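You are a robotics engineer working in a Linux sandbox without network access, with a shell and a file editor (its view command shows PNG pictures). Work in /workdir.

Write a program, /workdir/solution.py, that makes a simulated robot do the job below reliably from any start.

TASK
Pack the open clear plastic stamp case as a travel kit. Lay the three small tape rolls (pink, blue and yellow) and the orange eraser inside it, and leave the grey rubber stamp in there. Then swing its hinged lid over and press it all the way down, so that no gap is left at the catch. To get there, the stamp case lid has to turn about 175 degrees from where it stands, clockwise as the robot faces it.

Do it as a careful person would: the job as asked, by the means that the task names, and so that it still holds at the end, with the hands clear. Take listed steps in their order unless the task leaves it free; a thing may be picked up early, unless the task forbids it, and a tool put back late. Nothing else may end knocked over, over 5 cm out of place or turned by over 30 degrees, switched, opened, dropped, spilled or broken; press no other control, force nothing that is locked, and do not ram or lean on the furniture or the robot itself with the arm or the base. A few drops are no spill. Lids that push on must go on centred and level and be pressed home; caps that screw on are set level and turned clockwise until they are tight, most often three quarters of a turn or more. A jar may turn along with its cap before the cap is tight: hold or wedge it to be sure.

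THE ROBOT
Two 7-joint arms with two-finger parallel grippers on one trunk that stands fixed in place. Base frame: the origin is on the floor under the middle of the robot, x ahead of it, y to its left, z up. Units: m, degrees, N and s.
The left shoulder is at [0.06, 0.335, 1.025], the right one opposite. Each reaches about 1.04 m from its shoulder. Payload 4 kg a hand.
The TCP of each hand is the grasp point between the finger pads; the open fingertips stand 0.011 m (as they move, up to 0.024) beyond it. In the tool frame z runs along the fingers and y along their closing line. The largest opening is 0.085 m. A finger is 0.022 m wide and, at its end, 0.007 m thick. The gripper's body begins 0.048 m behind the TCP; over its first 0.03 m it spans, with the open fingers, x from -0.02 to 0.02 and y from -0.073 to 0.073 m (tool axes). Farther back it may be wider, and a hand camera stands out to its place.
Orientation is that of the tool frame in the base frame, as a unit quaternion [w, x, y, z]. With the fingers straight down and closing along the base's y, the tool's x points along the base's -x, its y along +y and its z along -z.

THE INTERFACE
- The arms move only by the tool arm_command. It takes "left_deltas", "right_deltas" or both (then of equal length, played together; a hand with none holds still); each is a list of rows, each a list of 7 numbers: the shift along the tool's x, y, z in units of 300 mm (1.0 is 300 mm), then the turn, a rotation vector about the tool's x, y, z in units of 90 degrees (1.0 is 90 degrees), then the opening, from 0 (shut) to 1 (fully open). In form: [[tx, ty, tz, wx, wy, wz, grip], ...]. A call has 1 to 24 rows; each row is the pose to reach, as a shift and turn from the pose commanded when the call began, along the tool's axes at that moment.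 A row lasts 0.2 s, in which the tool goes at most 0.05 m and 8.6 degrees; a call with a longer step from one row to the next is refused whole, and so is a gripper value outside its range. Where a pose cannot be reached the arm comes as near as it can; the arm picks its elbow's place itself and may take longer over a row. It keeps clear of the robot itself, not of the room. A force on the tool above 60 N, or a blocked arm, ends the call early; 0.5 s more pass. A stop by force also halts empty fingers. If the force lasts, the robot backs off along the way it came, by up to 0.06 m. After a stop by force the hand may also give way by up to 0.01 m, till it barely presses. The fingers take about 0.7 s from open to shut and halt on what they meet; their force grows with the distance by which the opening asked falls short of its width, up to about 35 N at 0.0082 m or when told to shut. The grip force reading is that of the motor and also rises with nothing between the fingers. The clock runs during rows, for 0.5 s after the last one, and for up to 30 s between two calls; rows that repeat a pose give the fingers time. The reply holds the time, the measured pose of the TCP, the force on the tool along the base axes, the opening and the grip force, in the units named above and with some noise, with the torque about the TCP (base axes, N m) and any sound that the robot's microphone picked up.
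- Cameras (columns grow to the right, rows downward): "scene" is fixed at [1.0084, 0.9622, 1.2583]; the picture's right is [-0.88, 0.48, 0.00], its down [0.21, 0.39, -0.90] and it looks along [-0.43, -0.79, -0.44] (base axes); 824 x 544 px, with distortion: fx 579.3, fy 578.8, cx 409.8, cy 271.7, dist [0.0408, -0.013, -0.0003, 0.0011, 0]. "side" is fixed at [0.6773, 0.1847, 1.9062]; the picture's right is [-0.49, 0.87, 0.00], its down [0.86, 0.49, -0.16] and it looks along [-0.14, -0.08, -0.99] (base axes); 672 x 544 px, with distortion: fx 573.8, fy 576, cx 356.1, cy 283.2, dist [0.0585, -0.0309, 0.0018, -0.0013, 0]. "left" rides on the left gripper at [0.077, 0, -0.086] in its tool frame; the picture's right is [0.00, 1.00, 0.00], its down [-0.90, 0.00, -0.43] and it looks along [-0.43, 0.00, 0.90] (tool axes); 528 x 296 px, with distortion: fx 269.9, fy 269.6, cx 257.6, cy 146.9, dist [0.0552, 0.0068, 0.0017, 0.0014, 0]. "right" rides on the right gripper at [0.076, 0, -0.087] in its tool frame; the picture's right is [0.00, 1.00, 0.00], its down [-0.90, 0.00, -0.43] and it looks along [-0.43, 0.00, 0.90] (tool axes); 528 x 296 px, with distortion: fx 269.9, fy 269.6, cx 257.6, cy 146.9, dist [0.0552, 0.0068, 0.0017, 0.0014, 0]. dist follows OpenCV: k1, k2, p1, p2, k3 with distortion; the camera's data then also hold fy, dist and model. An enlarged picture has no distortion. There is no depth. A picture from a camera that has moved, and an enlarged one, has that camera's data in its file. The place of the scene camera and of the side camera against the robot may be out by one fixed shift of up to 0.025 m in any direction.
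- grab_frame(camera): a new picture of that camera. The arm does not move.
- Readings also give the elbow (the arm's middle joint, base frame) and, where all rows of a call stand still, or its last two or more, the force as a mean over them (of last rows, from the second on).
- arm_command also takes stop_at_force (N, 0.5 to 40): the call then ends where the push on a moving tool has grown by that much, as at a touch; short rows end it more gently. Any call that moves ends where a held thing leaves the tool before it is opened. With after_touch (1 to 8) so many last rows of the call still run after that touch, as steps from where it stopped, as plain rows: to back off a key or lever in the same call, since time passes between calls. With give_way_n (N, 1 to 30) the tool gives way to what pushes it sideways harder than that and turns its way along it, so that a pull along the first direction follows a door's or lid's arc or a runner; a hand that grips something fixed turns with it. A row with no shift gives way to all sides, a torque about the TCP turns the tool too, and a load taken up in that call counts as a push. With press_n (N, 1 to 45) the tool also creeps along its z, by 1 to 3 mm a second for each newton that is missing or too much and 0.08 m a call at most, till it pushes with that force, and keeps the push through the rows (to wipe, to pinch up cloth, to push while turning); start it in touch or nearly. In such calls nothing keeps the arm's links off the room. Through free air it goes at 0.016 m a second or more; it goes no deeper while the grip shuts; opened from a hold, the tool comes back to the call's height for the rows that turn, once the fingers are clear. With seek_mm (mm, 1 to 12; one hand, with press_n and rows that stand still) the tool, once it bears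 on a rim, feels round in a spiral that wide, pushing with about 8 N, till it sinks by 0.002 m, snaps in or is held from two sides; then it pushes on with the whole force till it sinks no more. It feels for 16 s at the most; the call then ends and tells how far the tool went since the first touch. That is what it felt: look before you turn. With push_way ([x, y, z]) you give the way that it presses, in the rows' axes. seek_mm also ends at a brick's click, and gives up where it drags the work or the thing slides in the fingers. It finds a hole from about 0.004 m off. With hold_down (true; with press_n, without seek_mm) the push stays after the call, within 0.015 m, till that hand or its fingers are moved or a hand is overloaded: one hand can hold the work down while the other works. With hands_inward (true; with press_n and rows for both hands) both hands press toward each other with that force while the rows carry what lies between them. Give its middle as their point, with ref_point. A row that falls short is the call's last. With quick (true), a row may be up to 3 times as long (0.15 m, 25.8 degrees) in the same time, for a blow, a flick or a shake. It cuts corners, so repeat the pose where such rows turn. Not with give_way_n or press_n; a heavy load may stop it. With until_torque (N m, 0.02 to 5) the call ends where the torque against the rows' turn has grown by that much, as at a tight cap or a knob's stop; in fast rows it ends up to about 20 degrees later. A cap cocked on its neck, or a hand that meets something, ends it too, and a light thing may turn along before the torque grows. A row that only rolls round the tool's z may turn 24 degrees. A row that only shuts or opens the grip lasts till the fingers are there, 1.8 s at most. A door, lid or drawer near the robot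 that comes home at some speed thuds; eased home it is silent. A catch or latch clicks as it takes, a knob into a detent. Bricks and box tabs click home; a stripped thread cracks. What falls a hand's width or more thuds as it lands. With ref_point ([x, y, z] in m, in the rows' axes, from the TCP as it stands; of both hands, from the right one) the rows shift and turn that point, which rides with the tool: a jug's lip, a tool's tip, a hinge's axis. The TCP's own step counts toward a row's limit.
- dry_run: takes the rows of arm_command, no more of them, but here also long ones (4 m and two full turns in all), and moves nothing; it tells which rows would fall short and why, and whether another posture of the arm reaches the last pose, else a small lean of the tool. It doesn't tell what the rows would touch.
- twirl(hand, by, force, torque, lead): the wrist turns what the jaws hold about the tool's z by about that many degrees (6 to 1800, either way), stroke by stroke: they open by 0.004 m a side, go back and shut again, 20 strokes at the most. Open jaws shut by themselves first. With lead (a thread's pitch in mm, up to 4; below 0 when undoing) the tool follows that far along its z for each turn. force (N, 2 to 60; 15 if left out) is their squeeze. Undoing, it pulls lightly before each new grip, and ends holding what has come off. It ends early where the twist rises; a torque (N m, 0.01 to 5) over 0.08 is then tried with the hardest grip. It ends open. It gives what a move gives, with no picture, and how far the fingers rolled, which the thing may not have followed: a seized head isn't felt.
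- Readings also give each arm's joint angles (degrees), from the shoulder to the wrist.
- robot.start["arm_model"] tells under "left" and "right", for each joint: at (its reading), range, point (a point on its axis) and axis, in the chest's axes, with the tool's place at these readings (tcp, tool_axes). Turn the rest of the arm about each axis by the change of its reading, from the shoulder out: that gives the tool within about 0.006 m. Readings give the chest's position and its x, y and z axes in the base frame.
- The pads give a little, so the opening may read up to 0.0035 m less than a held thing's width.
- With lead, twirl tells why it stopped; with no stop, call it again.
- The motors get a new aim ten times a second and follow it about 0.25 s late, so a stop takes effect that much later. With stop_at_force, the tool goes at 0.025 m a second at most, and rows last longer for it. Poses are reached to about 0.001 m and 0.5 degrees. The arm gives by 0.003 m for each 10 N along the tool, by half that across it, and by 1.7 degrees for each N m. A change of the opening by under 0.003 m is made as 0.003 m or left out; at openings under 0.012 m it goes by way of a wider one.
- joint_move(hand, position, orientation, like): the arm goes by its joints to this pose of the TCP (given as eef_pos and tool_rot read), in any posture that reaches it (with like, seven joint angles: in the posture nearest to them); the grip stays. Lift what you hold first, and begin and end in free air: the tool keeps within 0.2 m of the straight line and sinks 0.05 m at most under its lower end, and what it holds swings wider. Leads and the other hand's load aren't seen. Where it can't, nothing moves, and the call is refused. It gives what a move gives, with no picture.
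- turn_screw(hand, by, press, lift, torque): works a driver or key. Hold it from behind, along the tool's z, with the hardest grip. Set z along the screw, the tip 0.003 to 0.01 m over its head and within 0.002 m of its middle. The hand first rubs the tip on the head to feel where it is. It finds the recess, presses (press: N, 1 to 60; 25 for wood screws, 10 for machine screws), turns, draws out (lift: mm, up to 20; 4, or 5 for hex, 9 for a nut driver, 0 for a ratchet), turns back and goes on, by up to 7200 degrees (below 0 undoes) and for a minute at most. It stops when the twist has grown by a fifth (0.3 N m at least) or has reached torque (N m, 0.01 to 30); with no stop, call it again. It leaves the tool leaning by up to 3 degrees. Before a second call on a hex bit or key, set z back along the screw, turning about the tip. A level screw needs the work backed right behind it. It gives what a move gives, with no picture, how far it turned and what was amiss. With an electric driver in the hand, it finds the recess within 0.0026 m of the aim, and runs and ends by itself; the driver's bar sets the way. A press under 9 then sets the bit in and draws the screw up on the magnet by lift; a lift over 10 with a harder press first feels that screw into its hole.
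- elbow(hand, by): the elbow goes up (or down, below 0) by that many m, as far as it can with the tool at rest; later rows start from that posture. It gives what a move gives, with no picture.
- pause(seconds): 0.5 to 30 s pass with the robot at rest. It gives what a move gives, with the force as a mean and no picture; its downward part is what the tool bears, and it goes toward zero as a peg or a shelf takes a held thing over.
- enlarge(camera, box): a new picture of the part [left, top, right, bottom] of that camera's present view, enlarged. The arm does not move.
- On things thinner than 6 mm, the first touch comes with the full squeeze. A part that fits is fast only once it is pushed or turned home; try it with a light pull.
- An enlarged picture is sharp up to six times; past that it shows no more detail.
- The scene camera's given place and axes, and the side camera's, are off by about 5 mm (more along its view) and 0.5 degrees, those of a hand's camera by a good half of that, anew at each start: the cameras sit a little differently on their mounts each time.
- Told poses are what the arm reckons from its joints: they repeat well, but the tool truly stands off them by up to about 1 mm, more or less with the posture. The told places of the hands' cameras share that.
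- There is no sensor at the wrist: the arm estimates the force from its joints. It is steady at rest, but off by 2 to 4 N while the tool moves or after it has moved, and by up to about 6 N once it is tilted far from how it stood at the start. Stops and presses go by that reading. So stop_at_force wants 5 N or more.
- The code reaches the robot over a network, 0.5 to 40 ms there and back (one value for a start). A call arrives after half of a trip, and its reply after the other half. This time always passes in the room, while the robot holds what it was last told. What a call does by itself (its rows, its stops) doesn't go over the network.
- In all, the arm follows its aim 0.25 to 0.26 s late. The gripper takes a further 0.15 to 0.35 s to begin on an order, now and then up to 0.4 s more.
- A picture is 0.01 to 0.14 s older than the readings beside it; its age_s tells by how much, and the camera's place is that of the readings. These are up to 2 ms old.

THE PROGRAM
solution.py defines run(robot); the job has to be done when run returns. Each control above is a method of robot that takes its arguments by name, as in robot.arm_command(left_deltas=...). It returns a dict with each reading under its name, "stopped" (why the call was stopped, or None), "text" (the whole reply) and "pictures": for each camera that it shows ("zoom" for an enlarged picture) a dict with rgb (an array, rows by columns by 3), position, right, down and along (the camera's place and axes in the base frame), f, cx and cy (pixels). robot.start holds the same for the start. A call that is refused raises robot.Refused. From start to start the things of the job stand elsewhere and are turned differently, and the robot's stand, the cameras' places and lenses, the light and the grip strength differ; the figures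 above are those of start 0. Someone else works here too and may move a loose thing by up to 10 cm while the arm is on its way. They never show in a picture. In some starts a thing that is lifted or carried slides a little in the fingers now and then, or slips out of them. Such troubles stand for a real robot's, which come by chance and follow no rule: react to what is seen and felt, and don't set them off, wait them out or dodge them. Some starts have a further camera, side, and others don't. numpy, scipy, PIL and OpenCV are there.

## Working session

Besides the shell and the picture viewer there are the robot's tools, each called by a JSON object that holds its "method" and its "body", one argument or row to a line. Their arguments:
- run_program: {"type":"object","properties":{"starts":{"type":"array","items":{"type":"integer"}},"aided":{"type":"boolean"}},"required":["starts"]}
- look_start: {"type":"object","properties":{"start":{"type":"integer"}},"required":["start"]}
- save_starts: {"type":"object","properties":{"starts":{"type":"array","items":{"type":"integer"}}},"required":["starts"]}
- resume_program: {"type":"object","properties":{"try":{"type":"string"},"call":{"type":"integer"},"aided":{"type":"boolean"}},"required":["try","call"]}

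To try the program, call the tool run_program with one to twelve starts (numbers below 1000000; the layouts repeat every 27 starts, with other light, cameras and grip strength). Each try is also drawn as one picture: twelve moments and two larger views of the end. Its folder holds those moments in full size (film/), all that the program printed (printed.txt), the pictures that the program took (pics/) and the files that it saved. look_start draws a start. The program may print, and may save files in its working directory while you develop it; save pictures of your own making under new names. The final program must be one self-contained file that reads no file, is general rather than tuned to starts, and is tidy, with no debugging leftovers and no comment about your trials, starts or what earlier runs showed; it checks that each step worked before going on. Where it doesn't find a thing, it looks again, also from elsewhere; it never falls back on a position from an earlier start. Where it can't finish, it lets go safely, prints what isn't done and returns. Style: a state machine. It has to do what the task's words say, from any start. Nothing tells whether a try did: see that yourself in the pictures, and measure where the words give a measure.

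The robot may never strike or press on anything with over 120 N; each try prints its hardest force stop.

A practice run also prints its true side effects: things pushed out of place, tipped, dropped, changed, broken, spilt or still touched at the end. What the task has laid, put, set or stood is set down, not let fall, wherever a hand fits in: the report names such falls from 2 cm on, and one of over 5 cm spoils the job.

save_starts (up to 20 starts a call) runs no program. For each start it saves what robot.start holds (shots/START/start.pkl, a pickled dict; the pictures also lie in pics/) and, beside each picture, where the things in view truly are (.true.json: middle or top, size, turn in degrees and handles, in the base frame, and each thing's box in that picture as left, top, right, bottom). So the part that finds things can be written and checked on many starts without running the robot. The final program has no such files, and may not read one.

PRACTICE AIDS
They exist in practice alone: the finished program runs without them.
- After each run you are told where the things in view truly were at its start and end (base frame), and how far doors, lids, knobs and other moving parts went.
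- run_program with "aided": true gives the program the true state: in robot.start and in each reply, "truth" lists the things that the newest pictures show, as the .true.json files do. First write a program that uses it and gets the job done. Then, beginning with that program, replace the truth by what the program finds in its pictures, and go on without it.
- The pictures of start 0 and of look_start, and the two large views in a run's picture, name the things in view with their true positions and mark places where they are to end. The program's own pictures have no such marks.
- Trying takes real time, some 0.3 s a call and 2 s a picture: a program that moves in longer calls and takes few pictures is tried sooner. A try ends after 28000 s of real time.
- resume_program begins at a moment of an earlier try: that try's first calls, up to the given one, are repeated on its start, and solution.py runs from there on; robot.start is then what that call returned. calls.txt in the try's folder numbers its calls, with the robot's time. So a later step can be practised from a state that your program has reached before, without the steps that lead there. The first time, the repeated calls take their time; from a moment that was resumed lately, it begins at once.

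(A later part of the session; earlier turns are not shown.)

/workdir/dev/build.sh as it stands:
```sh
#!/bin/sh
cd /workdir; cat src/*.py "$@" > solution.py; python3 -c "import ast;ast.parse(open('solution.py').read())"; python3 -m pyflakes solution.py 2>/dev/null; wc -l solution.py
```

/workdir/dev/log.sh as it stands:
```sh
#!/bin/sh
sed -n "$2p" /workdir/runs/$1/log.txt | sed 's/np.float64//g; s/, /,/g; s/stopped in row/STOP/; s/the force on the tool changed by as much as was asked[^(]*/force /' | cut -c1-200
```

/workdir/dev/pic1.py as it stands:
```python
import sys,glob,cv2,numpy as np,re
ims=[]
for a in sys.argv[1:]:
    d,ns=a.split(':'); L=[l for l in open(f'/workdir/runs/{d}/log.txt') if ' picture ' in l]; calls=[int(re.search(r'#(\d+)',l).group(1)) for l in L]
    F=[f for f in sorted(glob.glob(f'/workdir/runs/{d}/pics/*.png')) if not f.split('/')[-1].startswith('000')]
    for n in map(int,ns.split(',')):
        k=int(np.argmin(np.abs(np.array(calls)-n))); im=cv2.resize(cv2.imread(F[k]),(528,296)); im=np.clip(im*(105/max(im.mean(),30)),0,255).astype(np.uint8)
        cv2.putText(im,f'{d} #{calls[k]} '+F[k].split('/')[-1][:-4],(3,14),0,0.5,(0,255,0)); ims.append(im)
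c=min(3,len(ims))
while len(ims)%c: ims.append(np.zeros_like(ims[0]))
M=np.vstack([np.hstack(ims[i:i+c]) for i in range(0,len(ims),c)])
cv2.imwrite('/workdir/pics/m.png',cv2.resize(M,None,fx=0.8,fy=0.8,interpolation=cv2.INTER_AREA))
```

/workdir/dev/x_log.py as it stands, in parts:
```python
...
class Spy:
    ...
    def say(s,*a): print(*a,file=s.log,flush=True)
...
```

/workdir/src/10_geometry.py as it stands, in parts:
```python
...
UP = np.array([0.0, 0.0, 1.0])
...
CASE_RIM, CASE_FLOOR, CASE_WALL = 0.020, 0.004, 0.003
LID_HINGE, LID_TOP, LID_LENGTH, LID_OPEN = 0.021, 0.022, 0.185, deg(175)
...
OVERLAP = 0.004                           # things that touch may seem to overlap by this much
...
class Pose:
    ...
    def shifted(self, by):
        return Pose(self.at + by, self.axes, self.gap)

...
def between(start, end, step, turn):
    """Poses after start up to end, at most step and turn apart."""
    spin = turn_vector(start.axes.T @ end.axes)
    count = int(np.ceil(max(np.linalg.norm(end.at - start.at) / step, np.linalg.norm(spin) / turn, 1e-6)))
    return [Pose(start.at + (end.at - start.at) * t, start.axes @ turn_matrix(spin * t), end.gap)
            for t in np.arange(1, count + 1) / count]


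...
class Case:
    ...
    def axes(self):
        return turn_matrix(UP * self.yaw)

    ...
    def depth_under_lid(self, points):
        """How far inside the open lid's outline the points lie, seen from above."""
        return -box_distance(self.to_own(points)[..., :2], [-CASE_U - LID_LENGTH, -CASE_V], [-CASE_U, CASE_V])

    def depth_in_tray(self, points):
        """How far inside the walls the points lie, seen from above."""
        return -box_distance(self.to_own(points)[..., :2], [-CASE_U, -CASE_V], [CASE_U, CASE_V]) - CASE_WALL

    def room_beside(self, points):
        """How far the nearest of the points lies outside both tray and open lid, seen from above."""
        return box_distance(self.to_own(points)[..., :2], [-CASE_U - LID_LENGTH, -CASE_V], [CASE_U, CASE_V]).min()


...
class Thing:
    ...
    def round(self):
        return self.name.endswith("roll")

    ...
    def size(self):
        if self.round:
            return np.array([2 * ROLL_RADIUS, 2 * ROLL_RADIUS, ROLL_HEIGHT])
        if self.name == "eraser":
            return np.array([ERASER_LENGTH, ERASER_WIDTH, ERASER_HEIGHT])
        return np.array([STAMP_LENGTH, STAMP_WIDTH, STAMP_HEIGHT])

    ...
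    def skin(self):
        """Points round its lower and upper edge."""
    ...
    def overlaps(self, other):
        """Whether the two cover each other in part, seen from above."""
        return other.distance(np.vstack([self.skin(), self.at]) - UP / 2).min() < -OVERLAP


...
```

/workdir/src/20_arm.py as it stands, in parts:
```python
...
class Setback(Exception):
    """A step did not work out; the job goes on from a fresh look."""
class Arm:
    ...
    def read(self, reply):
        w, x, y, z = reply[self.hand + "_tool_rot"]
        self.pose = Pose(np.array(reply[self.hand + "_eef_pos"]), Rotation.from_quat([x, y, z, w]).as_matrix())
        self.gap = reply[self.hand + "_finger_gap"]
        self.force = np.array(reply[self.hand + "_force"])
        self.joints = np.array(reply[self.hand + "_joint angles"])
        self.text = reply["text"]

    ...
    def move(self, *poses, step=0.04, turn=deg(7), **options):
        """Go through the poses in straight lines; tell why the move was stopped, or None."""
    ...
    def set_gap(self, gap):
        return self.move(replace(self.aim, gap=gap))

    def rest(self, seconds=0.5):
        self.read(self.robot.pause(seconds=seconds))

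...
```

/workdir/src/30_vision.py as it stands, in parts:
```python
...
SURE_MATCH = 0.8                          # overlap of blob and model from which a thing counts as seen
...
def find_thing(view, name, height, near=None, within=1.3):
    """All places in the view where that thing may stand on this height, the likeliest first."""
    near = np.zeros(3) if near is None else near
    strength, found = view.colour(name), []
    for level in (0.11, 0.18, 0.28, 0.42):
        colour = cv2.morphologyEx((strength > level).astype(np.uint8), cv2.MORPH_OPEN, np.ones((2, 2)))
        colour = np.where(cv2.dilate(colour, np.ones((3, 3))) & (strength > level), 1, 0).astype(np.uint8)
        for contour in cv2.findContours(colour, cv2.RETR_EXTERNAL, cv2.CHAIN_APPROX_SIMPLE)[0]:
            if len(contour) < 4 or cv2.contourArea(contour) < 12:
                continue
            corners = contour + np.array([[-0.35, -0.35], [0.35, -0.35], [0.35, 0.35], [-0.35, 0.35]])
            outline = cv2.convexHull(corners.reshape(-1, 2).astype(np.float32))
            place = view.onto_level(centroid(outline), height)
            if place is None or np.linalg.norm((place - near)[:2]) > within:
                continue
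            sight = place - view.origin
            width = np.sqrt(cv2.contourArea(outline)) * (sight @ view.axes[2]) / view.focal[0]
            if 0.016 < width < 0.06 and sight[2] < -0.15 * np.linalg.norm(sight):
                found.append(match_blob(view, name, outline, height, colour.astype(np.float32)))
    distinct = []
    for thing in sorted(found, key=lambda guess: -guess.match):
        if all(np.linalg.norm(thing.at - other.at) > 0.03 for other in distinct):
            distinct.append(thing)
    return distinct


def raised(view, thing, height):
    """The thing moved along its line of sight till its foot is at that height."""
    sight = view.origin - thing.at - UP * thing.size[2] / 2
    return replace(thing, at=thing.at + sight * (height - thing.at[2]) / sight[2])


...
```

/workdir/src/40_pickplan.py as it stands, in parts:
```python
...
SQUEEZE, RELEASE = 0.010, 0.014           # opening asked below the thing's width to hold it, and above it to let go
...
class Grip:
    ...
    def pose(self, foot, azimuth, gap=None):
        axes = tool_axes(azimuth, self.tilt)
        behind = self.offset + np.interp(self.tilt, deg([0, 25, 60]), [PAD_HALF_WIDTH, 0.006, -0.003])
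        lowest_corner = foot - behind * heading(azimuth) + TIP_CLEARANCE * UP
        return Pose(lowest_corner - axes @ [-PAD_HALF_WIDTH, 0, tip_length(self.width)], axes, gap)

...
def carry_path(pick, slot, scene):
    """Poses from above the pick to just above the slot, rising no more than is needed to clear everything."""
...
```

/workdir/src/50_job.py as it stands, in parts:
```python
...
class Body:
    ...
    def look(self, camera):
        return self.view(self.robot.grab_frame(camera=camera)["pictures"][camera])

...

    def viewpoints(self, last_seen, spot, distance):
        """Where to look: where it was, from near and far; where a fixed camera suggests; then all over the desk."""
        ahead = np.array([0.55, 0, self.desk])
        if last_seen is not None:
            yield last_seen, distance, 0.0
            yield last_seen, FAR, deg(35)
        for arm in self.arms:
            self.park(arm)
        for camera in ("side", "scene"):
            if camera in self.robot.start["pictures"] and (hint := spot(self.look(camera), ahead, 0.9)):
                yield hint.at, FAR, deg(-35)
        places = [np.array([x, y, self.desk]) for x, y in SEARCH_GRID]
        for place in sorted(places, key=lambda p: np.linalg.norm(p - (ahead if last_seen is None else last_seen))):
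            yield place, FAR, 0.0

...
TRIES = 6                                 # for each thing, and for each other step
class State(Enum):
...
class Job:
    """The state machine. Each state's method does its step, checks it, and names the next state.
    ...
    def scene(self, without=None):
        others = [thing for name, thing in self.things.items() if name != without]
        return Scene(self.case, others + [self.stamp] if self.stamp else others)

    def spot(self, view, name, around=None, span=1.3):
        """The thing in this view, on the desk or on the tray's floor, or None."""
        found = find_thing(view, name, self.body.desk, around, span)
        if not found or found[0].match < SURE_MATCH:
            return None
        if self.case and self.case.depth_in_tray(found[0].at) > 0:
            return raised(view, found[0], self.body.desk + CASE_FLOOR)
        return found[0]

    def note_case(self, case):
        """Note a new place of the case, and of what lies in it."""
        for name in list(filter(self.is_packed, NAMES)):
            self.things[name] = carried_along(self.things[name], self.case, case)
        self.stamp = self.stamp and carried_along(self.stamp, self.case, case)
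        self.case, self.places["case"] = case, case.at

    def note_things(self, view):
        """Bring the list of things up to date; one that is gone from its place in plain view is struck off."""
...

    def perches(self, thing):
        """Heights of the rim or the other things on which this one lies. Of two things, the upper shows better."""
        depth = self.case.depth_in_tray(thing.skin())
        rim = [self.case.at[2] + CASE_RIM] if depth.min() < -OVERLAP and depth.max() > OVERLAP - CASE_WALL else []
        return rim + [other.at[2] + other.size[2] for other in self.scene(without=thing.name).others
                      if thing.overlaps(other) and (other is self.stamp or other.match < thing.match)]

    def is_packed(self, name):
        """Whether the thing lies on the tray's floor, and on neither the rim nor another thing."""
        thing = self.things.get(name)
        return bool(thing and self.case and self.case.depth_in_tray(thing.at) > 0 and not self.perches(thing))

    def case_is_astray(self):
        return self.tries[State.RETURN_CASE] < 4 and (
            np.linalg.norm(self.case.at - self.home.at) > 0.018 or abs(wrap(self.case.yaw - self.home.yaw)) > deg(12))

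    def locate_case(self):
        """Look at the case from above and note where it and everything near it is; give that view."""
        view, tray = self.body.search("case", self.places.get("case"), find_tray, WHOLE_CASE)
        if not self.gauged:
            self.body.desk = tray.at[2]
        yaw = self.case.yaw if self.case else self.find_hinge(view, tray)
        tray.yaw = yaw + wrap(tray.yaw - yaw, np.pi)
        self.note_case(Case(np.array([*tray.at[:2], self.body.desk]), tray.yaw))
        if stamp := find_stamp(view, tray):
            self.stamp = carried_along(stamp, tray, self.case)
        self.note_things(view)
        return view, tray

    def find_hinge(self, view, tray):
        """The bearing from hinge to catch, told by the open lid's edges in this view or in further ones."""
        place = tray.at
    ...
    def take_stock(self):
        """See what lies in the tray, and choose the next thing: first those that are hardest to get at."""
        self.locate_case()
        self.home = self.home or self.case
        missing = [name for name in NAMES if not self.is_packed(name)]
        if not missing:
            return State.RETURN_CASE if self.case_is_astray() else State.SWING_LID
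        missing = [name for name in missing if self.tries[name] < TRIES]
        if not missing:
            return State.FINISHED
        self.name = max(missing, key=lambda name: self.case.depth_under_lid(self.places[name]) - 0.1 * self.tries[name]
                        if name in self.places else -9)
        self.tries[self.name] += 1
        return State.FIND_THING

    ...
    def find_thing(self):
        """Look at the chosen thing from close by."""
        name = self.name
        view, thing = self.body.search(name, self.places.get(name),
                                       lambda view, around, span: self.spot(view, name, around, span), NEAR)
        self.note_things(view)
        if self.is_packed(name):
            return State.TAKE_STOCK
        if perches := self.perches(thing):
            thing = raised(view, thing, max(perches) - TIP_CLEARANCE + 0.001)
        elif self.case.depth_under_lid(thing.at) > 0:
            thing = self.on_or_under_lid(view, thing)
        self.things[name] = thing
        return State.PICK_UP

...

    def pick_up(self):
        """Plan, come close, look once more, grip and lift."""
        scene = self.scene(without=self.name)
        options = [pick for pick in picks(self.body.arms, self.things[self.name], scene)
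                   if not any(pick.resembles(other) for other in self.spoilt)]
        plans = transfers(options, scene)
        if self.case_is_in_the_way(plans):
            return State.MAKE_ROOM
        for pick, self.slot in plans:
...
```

View /workdir/pics/m.png

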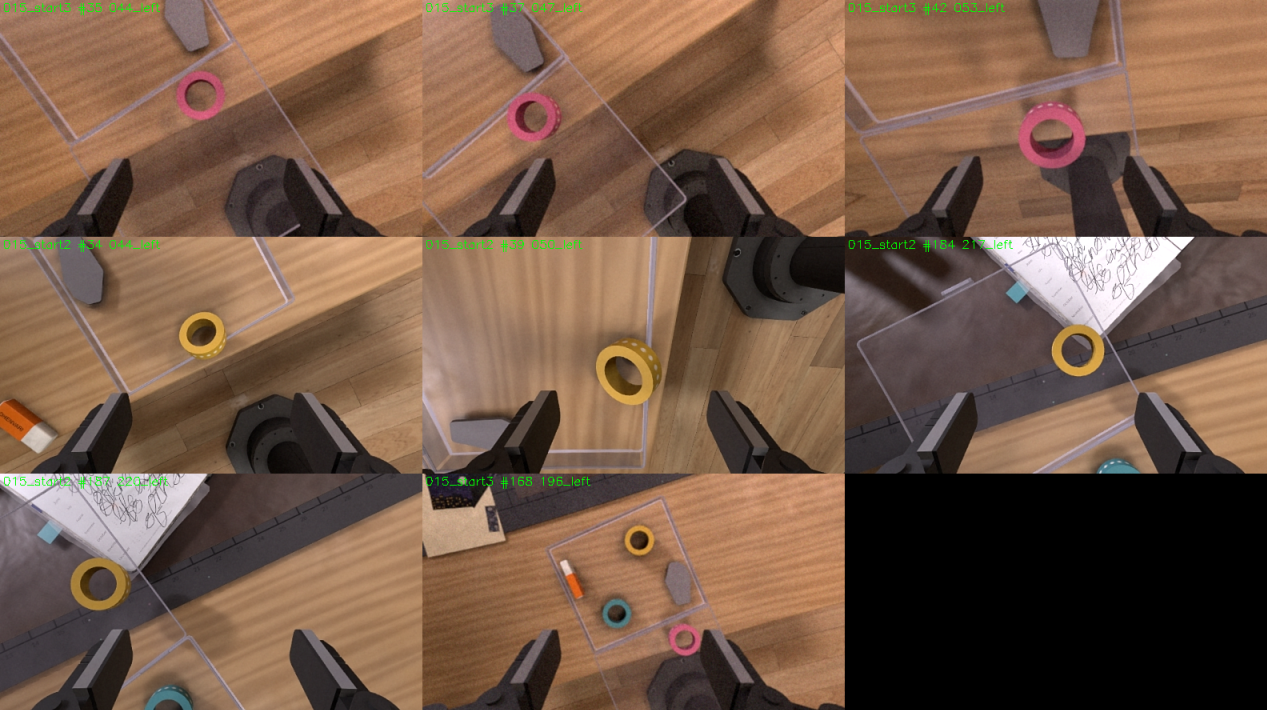

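```bash
cd /workdir && dev/log.sh 015_start2 '1,600' | grep -B22 "DROP ('lid'" | cut -c1-150; grep -l slipped runs/*/printed.txt | head -20; for f in $(grep -l slipped runs/*/printed.txt); do d=$(dirname $f); echo $d; grep -B7 "SETBACK.*slipped" $d/log.txt | cut -c1-110; done | head -60
```

```text
TAKE_STOCK 
   #161 arm_c r t258 p[0.6208,0.0481,0.8893] g0.0581 F[-0.1,-0.9,-1.9]  (175.0,[0.761,0.102,0.781],[-0.07,1.0])
   #162 joint r t261 p[0.3795,-0.4501,1.1395] g0.0581 F[0.3,-0.7,-0.5]  (175.0,[0.761,0.102,0.781],[-0.07,1.0])
   #163 joint l t264 p[0.6306,0.1078,1.0111] g0.0853 F[1.1,-1.5,-0.5]  (175.0,[0.761,0.102,0.781],[-0.07,1.0])
   #164 picture left
  case [0.6678 0.0937 0.7594] 184.4 {'e': ([41.0,-46.0],(0.91)),'b': ([-46.0,43.0],(0.98)),'y': ([34.0,121.0],(0.84)),'p': ([53.0,44.0],(0.99))} 0.88
FIND_THING yellow roll
   #165 joint l t266 p[0.6095,-0.0083,0.8914] g0.0853 F[-0.6,-1.1,1.6]  (175.0,[0.761,0.102,0.781],[-0.07,1.0])
   #166 picture left
PICK_UP yellow roll
   #167 joint l t273 p[0.644,-0.0163,0.9244] g0.0853 F[-0.3,0.1,0.5]  (175.0,[0.761,0.102,0.781],[-0.07,1.0])
   #169 arm_c l t274 p[0.6439,-0.0163,0.9243] g0.0805 F[-0.2,-0.1,0.6]  (175.0,[0.761,0.102,0.781],[-0.07,1.0])
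   #170 arm_c l t275 p[0.6436,-0.0163,0.8353] g0.0805 F[0.1,-1.0,-0.1]  (175.0,[0.761,0.102,0.781],[-0.07,1.0])
   #171 picture left
   #172 arm_c l t276 p[0.6417,-0.0124,0.8347] g0.0805 F[1.2,-1.9,0.0]  (175.0,[0.761,0.102,0.781],[-0.07,1.0])
   #173 arm_c l t278 p[0.6417,-0.0125,0.8043] g0.0805 F[0.2,-0.8,0.6]  (175.0,[0.761,0.102,0.781],[-0.07,1.0])
   #174 arm_c l t279 p[0.6419,-0.0127,0.805] g0.0413 F[0.2,-0.5,0.2]  (175.0,[0.761,0.102,0.781],[-0.07,1.0])
   #175 arm_c l t280 p[0.6416,-0.0125,0.8255] g0.0397 F[2.0,-1.4,-1.5]  (175.0,[0.761,0.102,0.781],[-0.07,1.0])
  pick left 36 0.044 0.0 az 274 0.07999999999999999 10 3.4 [ 0.6426 -0.0199  0.7774] slot [-40. -16.] 5.7
   #176 arm_c l t284 p[0.8638,0.0684,0.8353] g0.0367 F[-0.7,-0.5,1.0]  (175.0,[0.775,0.106,0.781],[-0.19,0.98])
   #177 arm_c l t285 p[0.8639,0.0684,0.8353] g0.074 F[-0.4,-0.6,0.6]  (175.0,[0.775,0.106,0.781],[-0.19,0.98])
   #178 pause r t287 p[0.3803,-0.4498,1.1394] g0.0581 F[0.4,1.0,-1.4]  (175.0,[0.775,0.106,0.781],[-0.19,0.98])
  DROP ('lid',0.13)
runs/010_start114/printed.txt
runs/014_start147/printed.txt
runs/014_start151/printed.txt
runs/010_start114
   #65 arm_c l t104 p[0.8463, 0.1758, 0.7876] g0.0449 F[0.0, 3.7, 1.7]  (175.0, [0.795, -0.113, 0.781], [0.24,
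   #66 arm_c l t106 p[0.8463, 0.176, 0.8193] g0.0435 F[0.2, 2.5, -0.6]  (175.0, [0.795, -0.113, 0.781], [0.24,
  pick left 36 0.044 0.0 az 346 0.07999999999999999 False 1.4 [0.8535 0.1741 0.7599] slot [48. 40.] 2.4
CARRY 
   #67 arm_c l t107 p[0.8462, 0.176, 0.8188] g0.034 F[0.3, 2.6, -0.5] stopped in row 1 (left hand): the held t
   #68 pause r t108 p[0.3802, -0.4499, 1.1401] g0.0847 F[0.3, -0.1, 0.1]  (175.0, [0.795, -0.113, 0.781], [0.2
   #69 arm_c l t109 p[0.8463, 0.1762, 0.8189] g0.0581 F[0.1, 3.0, -0.4]  (175.0, [0.795, -0.113, 0.781], [0.24
  SETBACK the blue roll slipped out of the fingers
runs/014_start147
   #114 picture right
   #115 arm_c r t183 p[0.7623, -0.2883, 0.8155] g0.08 F[0.2, 1.9, -0.2]  (175.0, [0.602, 0.15, 0.781], [-0.2, 
   #116 arm_c r t185 p[0.7626, -0.2885, 0.7859] g0.08 F[-0.1, 0.1, 1.4]  (175.0, [0.602, 0.15, 0.781], [-0.2, 
   #117 arm_c r t186 p[0.7625, -0.2885, 0.7859] g0.0428 F[-0.2, 0.1, 1.5]  (175.0, [0.602, 0.15, 0.781], [-0.2
   #118 arm_c r t188 p[0.7627, -0.2884, 0.8183] g0.032 F[-0.9, 1.8, -0.6] stopped in row 6 (right hand): the h
   #119 pause r t189 p[0.7626, -0.2883, 0.8183] g0.034 F[-0.9, 1.8, -0.4]  (175.0, [0.602, 0.15, 0.781], [-0.2
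   #120 arm_c r t191 p[0.7626, -0.2883, 0.8184] g0.058 F[-1.0, 1.9, -0.5]  (175.0, [0.602, 0.15, 0.781], [-0.2
  SETBACK the yellow roll slipped out of the fingers
runs/014_start151
   #88 arm_c l t133 p[0.7357, 0.3768, 0.7889] g0.022 F[-0.5, 0.3, -0.4]  (175.0, [0.622, -0.124, 0.781], [-0.0
   #89 arm_c l t134 p[0.7358, 0.3769, 0.8213] g0.022 F[-1.6, -0.8, -2.1]  (175.0, [0.622, -0.124, 0.781], [-0.
  pick left 36 0.022 0 az 375 0.057999999999999996 193 1.5 [0.7437 0.3792 0.7596] slot [-24. -16.] 6.2
CARRY 
   #90 arm_c l t138 p[0.7041, 0.0863, 0.8207] g0.0116 F[-1.1, 0.1, -1.2] stopped in row 17 (left hand): the he
   #91 pause r t139 p[0.3802, -0.4498, 1.1395] g0.0853 F[1.4, -0.7, 0.4]  (175.0, [0.622, -0.124, 0.781], [-0.
   #92 arm_c l t140 p[0.7042, 0.0864, 0.8208] g0.0356 F[-0.9, 0.1, -1.1]  (175.0, [0.622, -0.124, 0.781], [-0.
  SETBACK the eraser slipped out of the fingers
```

```bash
cd /workdir && python3 - <<'E'
import re
p='src/50_job.py'; s=open(p).read()
old=s[s.index("    def spot(self, view, name"):s.index("    def note_case(")]
new='''    def spot(self, view, name, around=None, span=1.3):
        """The thing in this view, put on the desk or the tray's floor, or None. Up on the case it looks larger."""
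        desk, case = self.body.desk, self.case
        found = find_thing(view, name, desk, around, span)
        if not found and case:
            found = find_thing(view, name, desk + LID_TOP, around, span)
            found = found and case.room_beside(found.skin()) < 0 and raised(view, found, desk)
        if found and case and case.depth_in_tray(found.at) > 0:
            return raised(view, found, desk + CASE_FLOOR)
        return found or None

'''
s=s.replace(old,new)
old=s[s.index("    def perches(self"):s.index("    def case_is_astray(")]
new='''    def is_packed(self, name):
        """Whether the thing lies in the tray, off the rim and the other things. Of two, the upper shows better."""
        thing = self.things.get(name)
        if not thing or not self.case or self.case.depth_in_tray(thing.skin()).min() < -OVERLAP:
            return False
        return not any(thing.overlaps(other) and (other is self.stamp or other.match < thing.match)
                       for other in self.scene(without=name).others)

'''
s=s.replace(old,new)
old=s[s.index("        if perches := self.perches(thing):"):s.index("    def pick_up(self):")]
new='''        if self.case.room_beside(thing.skin()) < 0.01:
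            self.things[name] = self.at_true_height(view, thing)
        return State.PICK_UP

    def at_true_height(self, view, thing):
        """Tell by a second view how high a thing lies: it may be up on the lid, the rim or another thing."""
        second = self.body.view_from_aside()
        again = self.spot(second, thing.name, thing.at, 0.06)
        if not again:
            return thing
        height = min(thing.at[2] + np.arange(0, 0.05, 0.001),
                     key=lambda z: np.linalg.norm(raised(view, thing, z).at - raised(second, again, z).at))
        return raised(view, thing, height) if height > thing.at[2] + 0.005 else thing

'''
s=s.replace(old,new)
s=s.replace('''        self.note_things(view)
        if self.is_packed(name):
            return State.TAKE_STOCK
''','''        self.note_things(view)
        self.things[name] = thing
        if self.is_packed(name):
            return State.TAKE_STOCK
''')
s=s.replace('''    def viewpoints(self''','''    def view_from_aside(self):
        """Another view by the working hand, shifted sideways."""
        arm = next(arm for arm in self.arms if arm not in self.parked)
        arm.move(arm.aim.shifted(0.07 * arm.aim.axes[:, 1]))
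        return self.look(arm.hand)

    def viewpoints(self''')
old=s[s.index("        if not missing:\n            return State.RETURN_CASE"):s.index("        self.tries[self.name] += 1")]
new='''        to_try = [name for name in missing if self.tries[name] < TRIES]
        if not to_try and self.case_is_astray():
            return State.RETURN_CASE
        if not to_try:
            return State.FINISHED if missing else State.SWING_LID
        self.name = max(to_try, key=lambda name: self.case.depth_under_lid(self.places[name]) - 0.1 * self.tries[name]
                        if name in self.places else -9)
'''
s=s.replace(old,new)
open(p,'w').write(s)
p='src/30_vision.py'; s=open(p).read()
old=s[s.index("    distinct = []\n"):s.index("def raised(")]
s=s.replace(old,'''    return max((thing for thing in found if thing.match >= SURE_MATCH), key=lambda thing: thing.match, default=None)


''')
s=s.replace('"""All places in the view where that thing may stand on this height, the likeliest first."""','"""That thing in the view, taken to stand at this height, or None."""')
open(p,'w').write(s)
E
cat > dev/x_drop.py <<'E'


import random as _random
_carry=Job.carry
LEFT=[0]
def _drop(self):
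    if LEFT[0]<=0 or self.tries[self.name]>1: return _carry(self)
    arm=self.pick.arm; c=self.case
    path=carry_path(self.pick,self.slot,self.scene(without=self.name))
    P=[q for a,b in zip(path,path[1:]) for q in between(a,b,0.002,1)]
    off=self.pick.grip.pose(np.zeros(3),self.pick.azimuth).at
    d=np.array([c.depth_in_tray(p.at) for p in P]); goal=RND.uniform(-0.02,0.022)
    k=int(np.argmax(d>goal))
    if k==0: return _carry(self)
    LEFT[0]-=1
    arm.move(*[p for p in P[:k:8]],P[k]); arm.set_gap(self.pick.grip.width+0.006); arm.rest(1)
    self.robot.say('  DROP',round(goal*1000)); print('drop',self.name,round(goal*1000))
    arm.set_gap(self.pick.grip.width+RELEASE)
    self.holding=False; self.places[self.name]=np.array([*arm.pose.at[:2],self.body.desk]); del self.things[self.name]
    raise Setback('dropped')
Job.carry=_drop
_ath=Job.at_true_height
def _ath2(self,view,thing):
    o=_ath(self,view,thing); T=[t for t in self.robot.last.get('truth',[]) if 'middle' in t and t['name'] in('washi tape roll','eraser')]
    t=min(T,key=lambda t:np.linalg.norm(np.array(t['middle'])-o.at)) if T else None
    self.robot.say('  height',round((o.at[2]-self.body.desk)*1000),'err',t and ((o.at+UP*o.size[2]/2-t['middle'])*1000).round()); return o
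Job.at_true_height=_ath2
_run=run
def run(robot):
    global RND
    RND=_random.Random(int(robot.start['pictures']['left']['rgb'].sum())); LEFT[0]=4
    _run(robot)
E
dev/build.sh dev/x_log.py dev/x_drop.py
```

```text
1655 solution.py
```

{"method": "run_program", "body": {
  "starts": [0,2,3,4,5,7],
  "aided": true
}}

```text
start 0: the program ran to its end; ended at 560 s after 374 calls; force stops 0; side effects: eraser was not pressed home; blue washi was not pressed home; picture: runs/016_start0/film.png
truly, at the start (base frame, m): washi tape roll middle [0.591, -0.216, 0.767], turned 157.0 degrees; stamp case top [0.733, 0.198, 0.766], turned -101.0 degrees; washi tape roll middle [0.644, 0.427, 0.767], turned -82.0 degrees; washi tape roll middle [0.688, 0.002, 0.767], turned 48.0 degrees; eraser middle [0.697, 0.588, 0.766], turned 81.0 degrees; stamp case lid middle [0.769, 0.38, 0.791], turned to 175.0 degrees (shut 0.0, open 175.0)
truly, at the end (base frame, m): washi tape roll middle [0.795, 0.148, 0.774], turned -138.0 degrees; stamp case top [0.739, 0.199, 0.766], turned -98.0 degrees; washi tape roll middle [0.644, 0.317, 0.781], turned -93.0 degrees; washi tape roll middle [0.698, 0.155, 0.773], turned 46.0 degrees; eraser middle [0.769, 0.248, 0.772], turned 5.0 degrees; stamp case lid middle [0.766, 0.382, 0.791], turned to 175.0 degrees (shut 0.0, open 175.0)
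truly, parts that move: stamp case lid turns from 0 (shut) to 175 (open) degrees: 175 at the start, 175 to 175 on the way, 175 at the end; journal front pages turns from 0 (shut) to 183 (open) degrees: 180.8 at the start, 180.8 to 180.8 on the way, 180.8 at the end; pink clip jaw turns from 0 (shut) to 34 (open) degrees: 11.9 at the start, 11.9 to 11.9 on the way, 11.9 at the end; written journal page turns from 0 (shut) to 181 (open) degrees: -0 at the start, -0 to -0 on the way, -0 at the end
drop blue roll -19
CARRY: dropped
drop eraser -8
CARRY: dropped
PICK_UP: the blue roll is no longer there
PICK_UP: the blue roll is no longer there
drop yellow roll -4
CARRY: dropped
FIND_THING: the yellow roll was not found
PICK_UP: the blue roll is no longer there
FIND_THING: the yellow roll was not found
PICK_UP: the blue roll is no longer there
FIND_THING: the yellow roll was not found
PICK_UP: the blue roll is no longer there
drop pink roll 19
CARRY: dropped
PICK_UP: the fingers did not get hold of the pink roll
CARRY: the case is not where it was
Not done: the blue roll is not in the case; the lid is not pressed shut

start 2: the program ran to its end; ended at 557 s after 341 calls; force stops 0; side effects: none; picture: runs/016_start2/film.png
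truly, at the start (base frame, m): washi tape roll middle [0.691, -0.288, 0.767], turned 41.0 degrees; stamp case top [0.668, 0.096, 0.764], turned -176.0 degrees; washi tape roll middle [0.68, 0.391, 0.767], turned 0.0 degrees; washi tape roll middle [0.707, -0.139, 0.767], turned 177.0 degrees; eraser middle [0.588, 0.298, 0.766], turned -157.0 degrees; stamp case lid middle [0.853, 0.11, 0.789], turned to 175.0 degrees (shut 0.0, open 175.0)
truly, at the end (base frame, m): washi tape roll middle [0.618, 0.058, 0.771], turned -17.0 degrees; stamp case top [0.664, 0.114, 0.764], turned -171.0 degrees; washi tape roll middle [0.711, 0.077, 0.771], turned -58.0 degrees; washi tape roll middle [0.693, 0.132, 0.771], turned -152.0 degrees; eraser middle [0.616, 0.16, 0.77], turned -172.0 degrees; stamp case lid middle [0.663, 0.114, 0.781], turned to -0.0 degrees (shut 0.0, open 175.0)
truly, parts that move: stamp case lid turns from 0 (shut) to 175 (open) degrees: 175 at the start, -0 to 175 on the way, -0 at the end; journal front pages turns from 0 (shut) to 183 (open) degrees: 180.8 at the start, 180.8 to 180.8 on the way, 180.8 at the end; pink clip jaw turns from 0 (shut) to 34 (open) degrees: 11.9 at the start, 11.9 to 11.9 on the way, 11.9 at the end; written journal page turns from 0 (shut) to 181 (open) degrees: -0 at the start, -0 to -0 on the way, -0 at the end; blue paint flip lid turns from 0 (shut) to 150 (open) degrees: -0 at the start, -0 to -0 on the way, -0 at the end
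drop yellow roll -10
CARRY: dropped
PICK_UP: the eraser has been moved
drop blue roll 14
CARRY: dropped
PICK_UP: the fingers did not get hold of the blue roll
PICK_UP: the fingers did not get hold of the yellow roll
drop pink roll 1
CARRY: dropped
FIND_THING: the pink roll was not found
PICK_UP: the fingers did not get hold of the yellow roll
FIND_THING: the pink roll was not found
SET_DOWN: the yellow roll met something above the tray's floor
Done: the case is packed and shut.

start 3: the program ran to its end; ended at 450 s after 297 calls; force stops 0; side effects: none; picture: runs/016_start3/film.png
truly, at the start (base frame, m): washi tape roll middle [0.663, -0.155, 0.767], turned -114.0 degrees; stamp case top [0.699, 0.139, 0.764], turned 7.0 degrees; washi tape roll middle [0.649, 0.447, 0.767], turned 91.0 degrees; washi tape roll middle [0.706, -0.408, 0.767], turned 42.0 degrees; eraser middle [0.778, 0.458, 0.766], turned 15.0 degrees; stamp case lid middle [0.515, 0.117, 0.789], turned to 175.0 degrees (shut 0.0, open 175.0)
truly, at the end (base frame, m): washi tape roll middle [0.746, 0.179, 0.771], turned -82.0 degrees; stamp case top [0.703, 0.133, 0.764], turned 8.0 degrees; washi tape roll middle [0.657, 0.169, 0.771], turned 57.0 degrees; washi tape roll middle [0.672, 0.111, 0.771], turned 125.0 degrees; eraser middle [0.748, 0.091, 0.77], turned -15.0 degrees; stamp case lid middle [0.704, 0.133, 0.781], turned to -0.0 degrees (shut 0.0, open 175.0)
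truly, parts that move: stamp case lid turns from 0 (shut) to 175 (open) degrees: 175 at the start, -0 to 175 on the way, -0 at the end; journal front pages turns from 0 (shut) to 183 (open) degrees: 180.8 at the start, 180.8 to 180.8 on the way, 180.8 at the end; pink clip jaw turns from 0 (shut) to 34 (open) degrees: 11.9 at the start, 11.9 to 11.9 on the way, 11.9 at the end; written journal page turns from 0 (shut) to 181 (open) degrees: -0 at the start, -0 to -0 on the way, -0 at the end
drop pink roll -6
CARRY: dropped
drop blue roll 3
CARRY: dropped
drop eraser -12
CARRY: dropped
PICK_UP: the eraser is no longer there
drop yellow roll -11
CARRY: dropped
PICK_UP: the fingers did not get hold of the yellow roll
PICK_UP: the fingers did not get hold of the yellow roll
PICK_UP: the fingers did not get hold of the yellow roll
Done: the case is packed and shut.

start 4: the program ran to its end; ended at 507 s after 329 calls; force stops 0; side effects: eraser was let fall 3 cm into its place; picture: runs/016_start4/film.png
truly, at the start (base frame, m): washi tape roll middle [0.61, -0.348, 0.767], turned 60.0 degrees; stamp case top [0.582, 0.026, 0.767], turned -173.0 degrees; washi tape roll middle [0.594, 0.174, 0.767], turned -171.0 degrees; washi tape roll middle [0.483, -0.264, 0.767], turned 154.0 degrees; eraser middle [0.453, 0.329, 0.766], turned 115.0 degrees; stamp case lid middle [0.766, 0.05, 0.792], turned to 175.0 degrees (shut 0.0, open 175.0); cling stamp middle [0.616, 0.105, 0.766], turned -171.0 degrees; stamp case middle [0.582, 0.026, 0.773], turned -173.0 degrees; pebble picture offcut middle [0.7, 0.215, 0.764], its own corners [[0.682, 0.227, 0.764], [0.679, 0.211, 0.764], [0.718, 0.203, 0.763], [0.721, 0.219, 0.764]], 100% lying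 open
truly, at the end (base frame, m): washi tape roll middle [0.561, -0.025, 0.773], turned 100.0 degrees; stamp case top [0.59, 0.021, 0.766], turned -174.0 degrees; washi tape roll middle [0.65, -0.013, 0.774], turned 171.0 degrees; washi tape roll middle [0.634, 0.046, 0.774], turned -159.0 degrees; eraser middle [0.526, 0.084, 0.77], turned 151.0 degrees; stamp case lid middle [0.589, 0.021, 0.783], turned to -0.0 degrees (shut 0.0, open 175.0)
truly, parts that move: stamp case lid turns from 0 (shut) to 175 (open) degrees: 175 at the start, -0 to 175 on the way, -0 at the end; journal front pages turns from 0 (shut) to 183 (open) degrees: 180.8 at the start, 180.8 to 180.8 on the way, 180.8 at the end; pink clip jaw turns from 0 (shut) to 34 (open) degrees: 11.9 at the start, 11.9 to 11.9 on the way, 11.9 at the end; written journal page turns from 0 (shut) to 181 (open) degrees: -0 at the start, -0 to -0 on the way, -0 at the end
drop blue roll -1
CARRY: dropped
PICK_UP: the yellow roll is no longer there
drop pink roll 8
CARRY: dropped
PICK_UP: the fingers did not get hold of the pink roll
drop eraser -19
CARRY: dropped
PICK_UP: the eraser is no longer there
PICK_UP: the fingers did not get hold of the pink roll
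CARRY: the case is not where it was
CARRY: the eraser slipped out of the fingers
PICK_UP: the eraser slipped out of the fingers
PRESS_LID: the lid still stands 8 mm high
Done: the case is packed and shut.

start 5: the program ran to its end; ended at 274 s after 176 calls; force stops 0; side effects: washi tape roll was let fall 3 cm into its place; picture: runs/016_start5/film.png
truly, at the start (base frame, m): washi tape roll middle [0.801, -0.229, 0.767], turned -125.0 degrees; stamp case top [0.698, -0.049, 0.764], turned 1.0 degrees; washi tape roll middle [0.61, 0.334, 0.767], turned 87.0 degrees; washi tape roll middle [0.666, -0.421, 0.767], turned -158.0 degrees; eraser middle [0.735, 0.388, 0.766], turned -40.0 degrees; stamp case lid middle [0.513, -0.053, 0.789], turned to 175.0 degrees (shut 0.0, open 175.0)
truly, at the end (base frame, m): washi tape roll middle [0.765, -0.128, 0.771], turned -122.0 degrees; stamp case top [0.702, -0.056, 0.764], turned 2.0 degrees; washi tape roll middle [0.655, -0.018, 0.771], turned 64.0 degrees; washi tape roll middle [0.736, -0.081, 0.771], turned -164.0 degrees; eraser middle [0.738, -0.009, 0.77], turned -20.0 degrees; stamp case lid middle [0.703, -0.056, 0.781], turned to -0.0 degrees (shut 0.0, open 175.0)
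truly, parts that move: stamp case lid turns from 0 (shut) to 175 (open) degrees: 175 at the start, -0 to 175 on the way, -0 at the end; journal front pages turns from 0 (shut) to 183 (open) degrees: 180.8 at the start, 180.8 to 180.8 on the way, 180.8 at the end; written journal page turns from 0 (shut) to 181 (open) degrees: -0 at the start, -0 to -0 on the way, -0 at the end; blank journal page turns from 0 (shut) to 181 (open) degrees: -0 at the start, -0 to -0 on the way, -0 at the end
drop pink roll 19
CARRY: dropped
PICK_UP: the yellow roll has been moved
drop blue roll -3
CARRY: dropped
drop eraser -9
CARRY: dropped
Done: the case is packed and shut.

start 7: the program ran to its end; ended at 830 s after 570 calls; force stops 0; side effects: none; picture: runs/016_start7/film.png
truly, at the start (base frame, m): washi tape roll middle [0.845, -0.499, 0.767], turned 24.0 degrees; stamp case top [0.763, -0.118, 0.764], turned 91.0 degrees; washi tape roll middle [0.71, 0.221, 0.767], turned 27.0 degrees; washi tape roll middle [0.68, -0.468, 0.767], turned 140.0 degrees; eraser middle [0.795, 0.079, 0.766], turned -21.0 degrees; stamp case lid middle [0.766, -0.304, 0.789], turned to 175.0 degrees (shut 0.0, open 175.0)
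truly, at the end (base frame, m): washi tape roll middle [0.759, -0.208, 0.781], turned 46.0 degrees; stamp case top [0.765, -0.135, 0.766], turned 102.0 degrees; washi tape roll middle [0.707, -0.079, 0.772], turned -1.0 degrees; washi tape roll middle [0.714, -0.214, 0.786], turned -146.0 degrees; eraser middle [0.804, -0.072, 0.772], turned 35.0 degrees; stamp case lid middle [0.803, -0.316, 0.791], turned to 175.0 degrees (shut 0.0, open 175.0)
truly, parts that move: stamp case lid turns from 0 (shut) to 175 (open) degrees: 175 at the start, 175 to 175 on the way, 175 at the end; journal front pages turns from 0 (shut) to 183 (open) degrees: 180.8 at the start, 180.8 to 180.8 on the way, 180.8 at the end; written journal page turns from 0 (shut) to 181 (open) degrees: -0 at the start, -0 to -0 on the way, -0 at the end; blank journal page turns from 0 (shut) to 181 (open) degrees: -0 at the start, -0 to -0 on the way, -0 at the end; pink clip jaw turns from 0 (shut) to 34 (open) degrees: 11.9 at the start, 11.9 to 11.9 on the way, 11.9 at the end
drop yellow roll -8
CARRY: dropped
drop pink roll -17
CARRY: dropped
PICK_UP: the fingers did not get hold of the pink roll
FIND_THING: the yellow roll was not found
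PICK_UP: the fingers did not get hold of the pink roll
FIND_THING: the yellow roll was not found
drop eraser -8
CARRY: dropped
FIND_THING: the yellow roll was not found
PICK_UP: the fingers did not get hold of the pink roll
PICK_UP: the fingers did not get hold of the pink roll
FIND_THING: the yellow roll was not found
CARRY: the case is not where it was
drop blue roll -7
CARRY: dropped
PICK_UP: the fingers did not get hold of the blue roll
FIND_THING: the blue roll was not found
FIND_THING: the blue roll was not found
FIND_THING: the yellow roll was not found
CARRY: the case is not where it was
SET_DOWN: the blue roll slipped out of the fingers
Not done: the pink roll is not in the case; the yellow roll is not in the case; the lid is not pressed shut
```

```bash
cd /workdir && grep -h "  height" runs/016*/log.txt | sed 's/  */ /g' | tr '\n' ';'; echo; for s in 0 7; do echo == $s; grep -n -E "DROP|SETBACK|height|picture|^[A-Z]" runs/016_start$s/log.txt | sed 's/^[0-9]*://; s/ picture / /; s/  */ /g; s/TAKE_STOCK/TS/; s/FIND_THING/FT/; s/PICK_UP/PU/; s/ roll//g; s/ left//; s/ right//' | tr '\n' ' ' | cut -c1-2600; echo; done
```

```text
 height 15 err None; height 12 err None; height 18 err None; height 15 err None; height 12 err None; height 13 err None; height 4 err None; height 14 err None; height 0 err None; height 27 err None; height 17 err None; height 13 err None; height 16 err None; height 6 err None; height 6 err None; height 4 err None; height 12 err None; height 11 err None; height 12 err None; height 10 err None; height 0 err None; height 4 err None; height 10 err None; height 4 err None; height 7 err None; height 4 err None; height 4 err None; height 4 err None; height 35 err None; height 33 err None; height 33 err None; height 6 err None; height 21 err None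; height 0 err None; height 17 err None;
== 0
GLANCE  GAUGE_DESK   #3 TS   #13 FT blue  #15 PU blue  #21  DROP -19 TS   #33 FT eraser  #35 PU eraser  #41  DROP -8 TS   #53 FT blue  #55  #57  height 15 err None PU blue  #62  SETBACK the blue is no longer there TS   #65 FT blue  #67  #69  height 12 err None PU blue  #74  SETBACK the blue is no longer there TS   #77 FT yellow  #79 PU yellow  #84  DROP -4 TS   #96 FT yellow  #98  #100  #102 side  #103 scene  #105  #107  #109  #111  #113  #116  #118  #121  #124  #126  #129  #131  #134  #136  SETBACK the yellow was not found TS   #139 FT blue  #141  #143  height 18 err None PU blue  #148  SETBACK the blue is no longer there TS   #151 FT yellow  #153  #155  #157 side  #158 scene  #160  #162  #164  #166  #168  #171  #173  #176  #179  #181  #184  #186  #189  #191  SETBACK the yellow was not found TS   #194 FT blue  #196  #198  height 15 err None PU blue  #203  SETBACK the blue is no longer there TS   #206 FT yellow  #208  #210  #212 side  #213 scene  #215  #217  #219  #221  #223  #226  #228  #231  #234  #236  #239  #241  #244  #246  SETBACK the yellow was not found TS   #249 FT blue  #251  #253  height 12 err None PU blue  #258  SETBACK the blue is no longer there TS   #261 FT pink  #264 PU pink  #271  DROP 19 TS   #284 FT pink  #286  #288  height 13 err None PU pink  #293  SETBACK the fingers did not get hold of the pink TS   #301 FT pink  #303  #305  height 4 err None PU pink  #310 CARRY   #316  SETBACK the case is not where it was TS   #324 FT pink  #326 TS   #328 FT pink  #330  #332  height 14 err None PU pink  #337 CARRY   #343 SET_DOWN  TS   #350 FT yellow  #352  #354  height 0 err None PU yellow  #360 CARRY   #366 SET_DOWN  TS   #373 END 560 s sim 378 s real 

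== 7
GLANCE  GAUGE_DESK   #3 TS   #13 FT yellow  #15 PU yellow  #21  DROP -8 TS   #33 FT pink  #35 PU pink  #41  DROP -17 TS   #53 FT pink  #55  #57  height 35 err None PU pink  #62  SETBACK the fingers did not get hold of the pink TS   #70 FT yellow  #72  #74  #76 side  #77 scene  #79  #81  #83  #85  #87  #90  #92  #95  #98  #101  #104  #106  SETBACK the yellow was not found TS   #109 FT pink  #111  #113  height 33 err None PU pink  #118  SETBACK the fingers did not get hold of the pink TS   #126 FT yellow  #128  #130  #132 side  #133 scene  #135  #137  #139  #141  #143  #145  #148  #150  #153  #156  #159  #162  #164  SETBACK the yellow was not found TS   #167 FT eraser  #169 PU eraser  #176  DROP -8 TS   #188 FT yellow  #190  #192  #194 side  #195 scene  #197  #199  #201  #203  #205  #209  #211  #214  #217  #220  #223  #225  SETBACK the yellow was not found TS   #228 FT pink  #230  #232  height 33 err None PU pink  #237  SETBACK the fingers did not get hold of the pink TS   #245 FT eraser  #247  #249  height 6 err None PU eraser MAKE_ROOM   #251 TS   #264 FT pink  #266  #268  height 21 err None PU pink  #273  SETBACK the fingers did not get hold of the pink TS   #281 FT yellow  #283  #285  #287 side  #288 scene  #290  #292  #294  #296  #298  #301  #303  #306  #309  #312  #315  #317  SETBACK the yellow was not found TS   #320 FT eraser  #322 PU eraser  #327 CARRY   #333  SETBACK the case is not where it was TS   #341 FT blue  #344 PU blue  #349  DROP -7 TS   #361 FT blue  #363  #365  height 0 err None PU blue  #370  SETBACK the fingers did not get hold of the blue TS   #378 FT blue  #380  #382  #384 side  #385 scene  #388  #390  #393  #396  #398  #401  #403  #406  #408  #411  #413  #416  #418  SETBACK the blue was not found TS   #421 FT blue  #423  #425  #427 side  #428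 scene  #430  #432  #435  #438  #440  #443  #445  #448  #450  #453  #455  #458  #460  SETBACK the blue was not found TS   #463 FT pink  #465 TS   #467 FT yellow  #469  #471  #473 side  #474 scene  #476  #478  #480  #482  #485  #487  #490  #493  #496  #499  #501  SETBACK the yellow was not found TS   #504 FT eraser  #506 PU eraser  #511 CARRY   #517  SETBACK the case is not where it was TS   #525 FT blue  #527  #529  height 17 err None PU blue  #535 CARRY   #541 SET_DOWN   SETBACK the blue slipped out of the fingers TS   #549 FT eraser  #551 PU eraser  #556 CARRY   #562 SET_DOWN  TS   #569 END 830 s sim 487 s real 
```

```bash
cd /workdir && python3 dev/pic1.py 016_start0:55,62,98,286,293,316 016_start7:55,62,72,333,380,569
```

```text
(no output)
```

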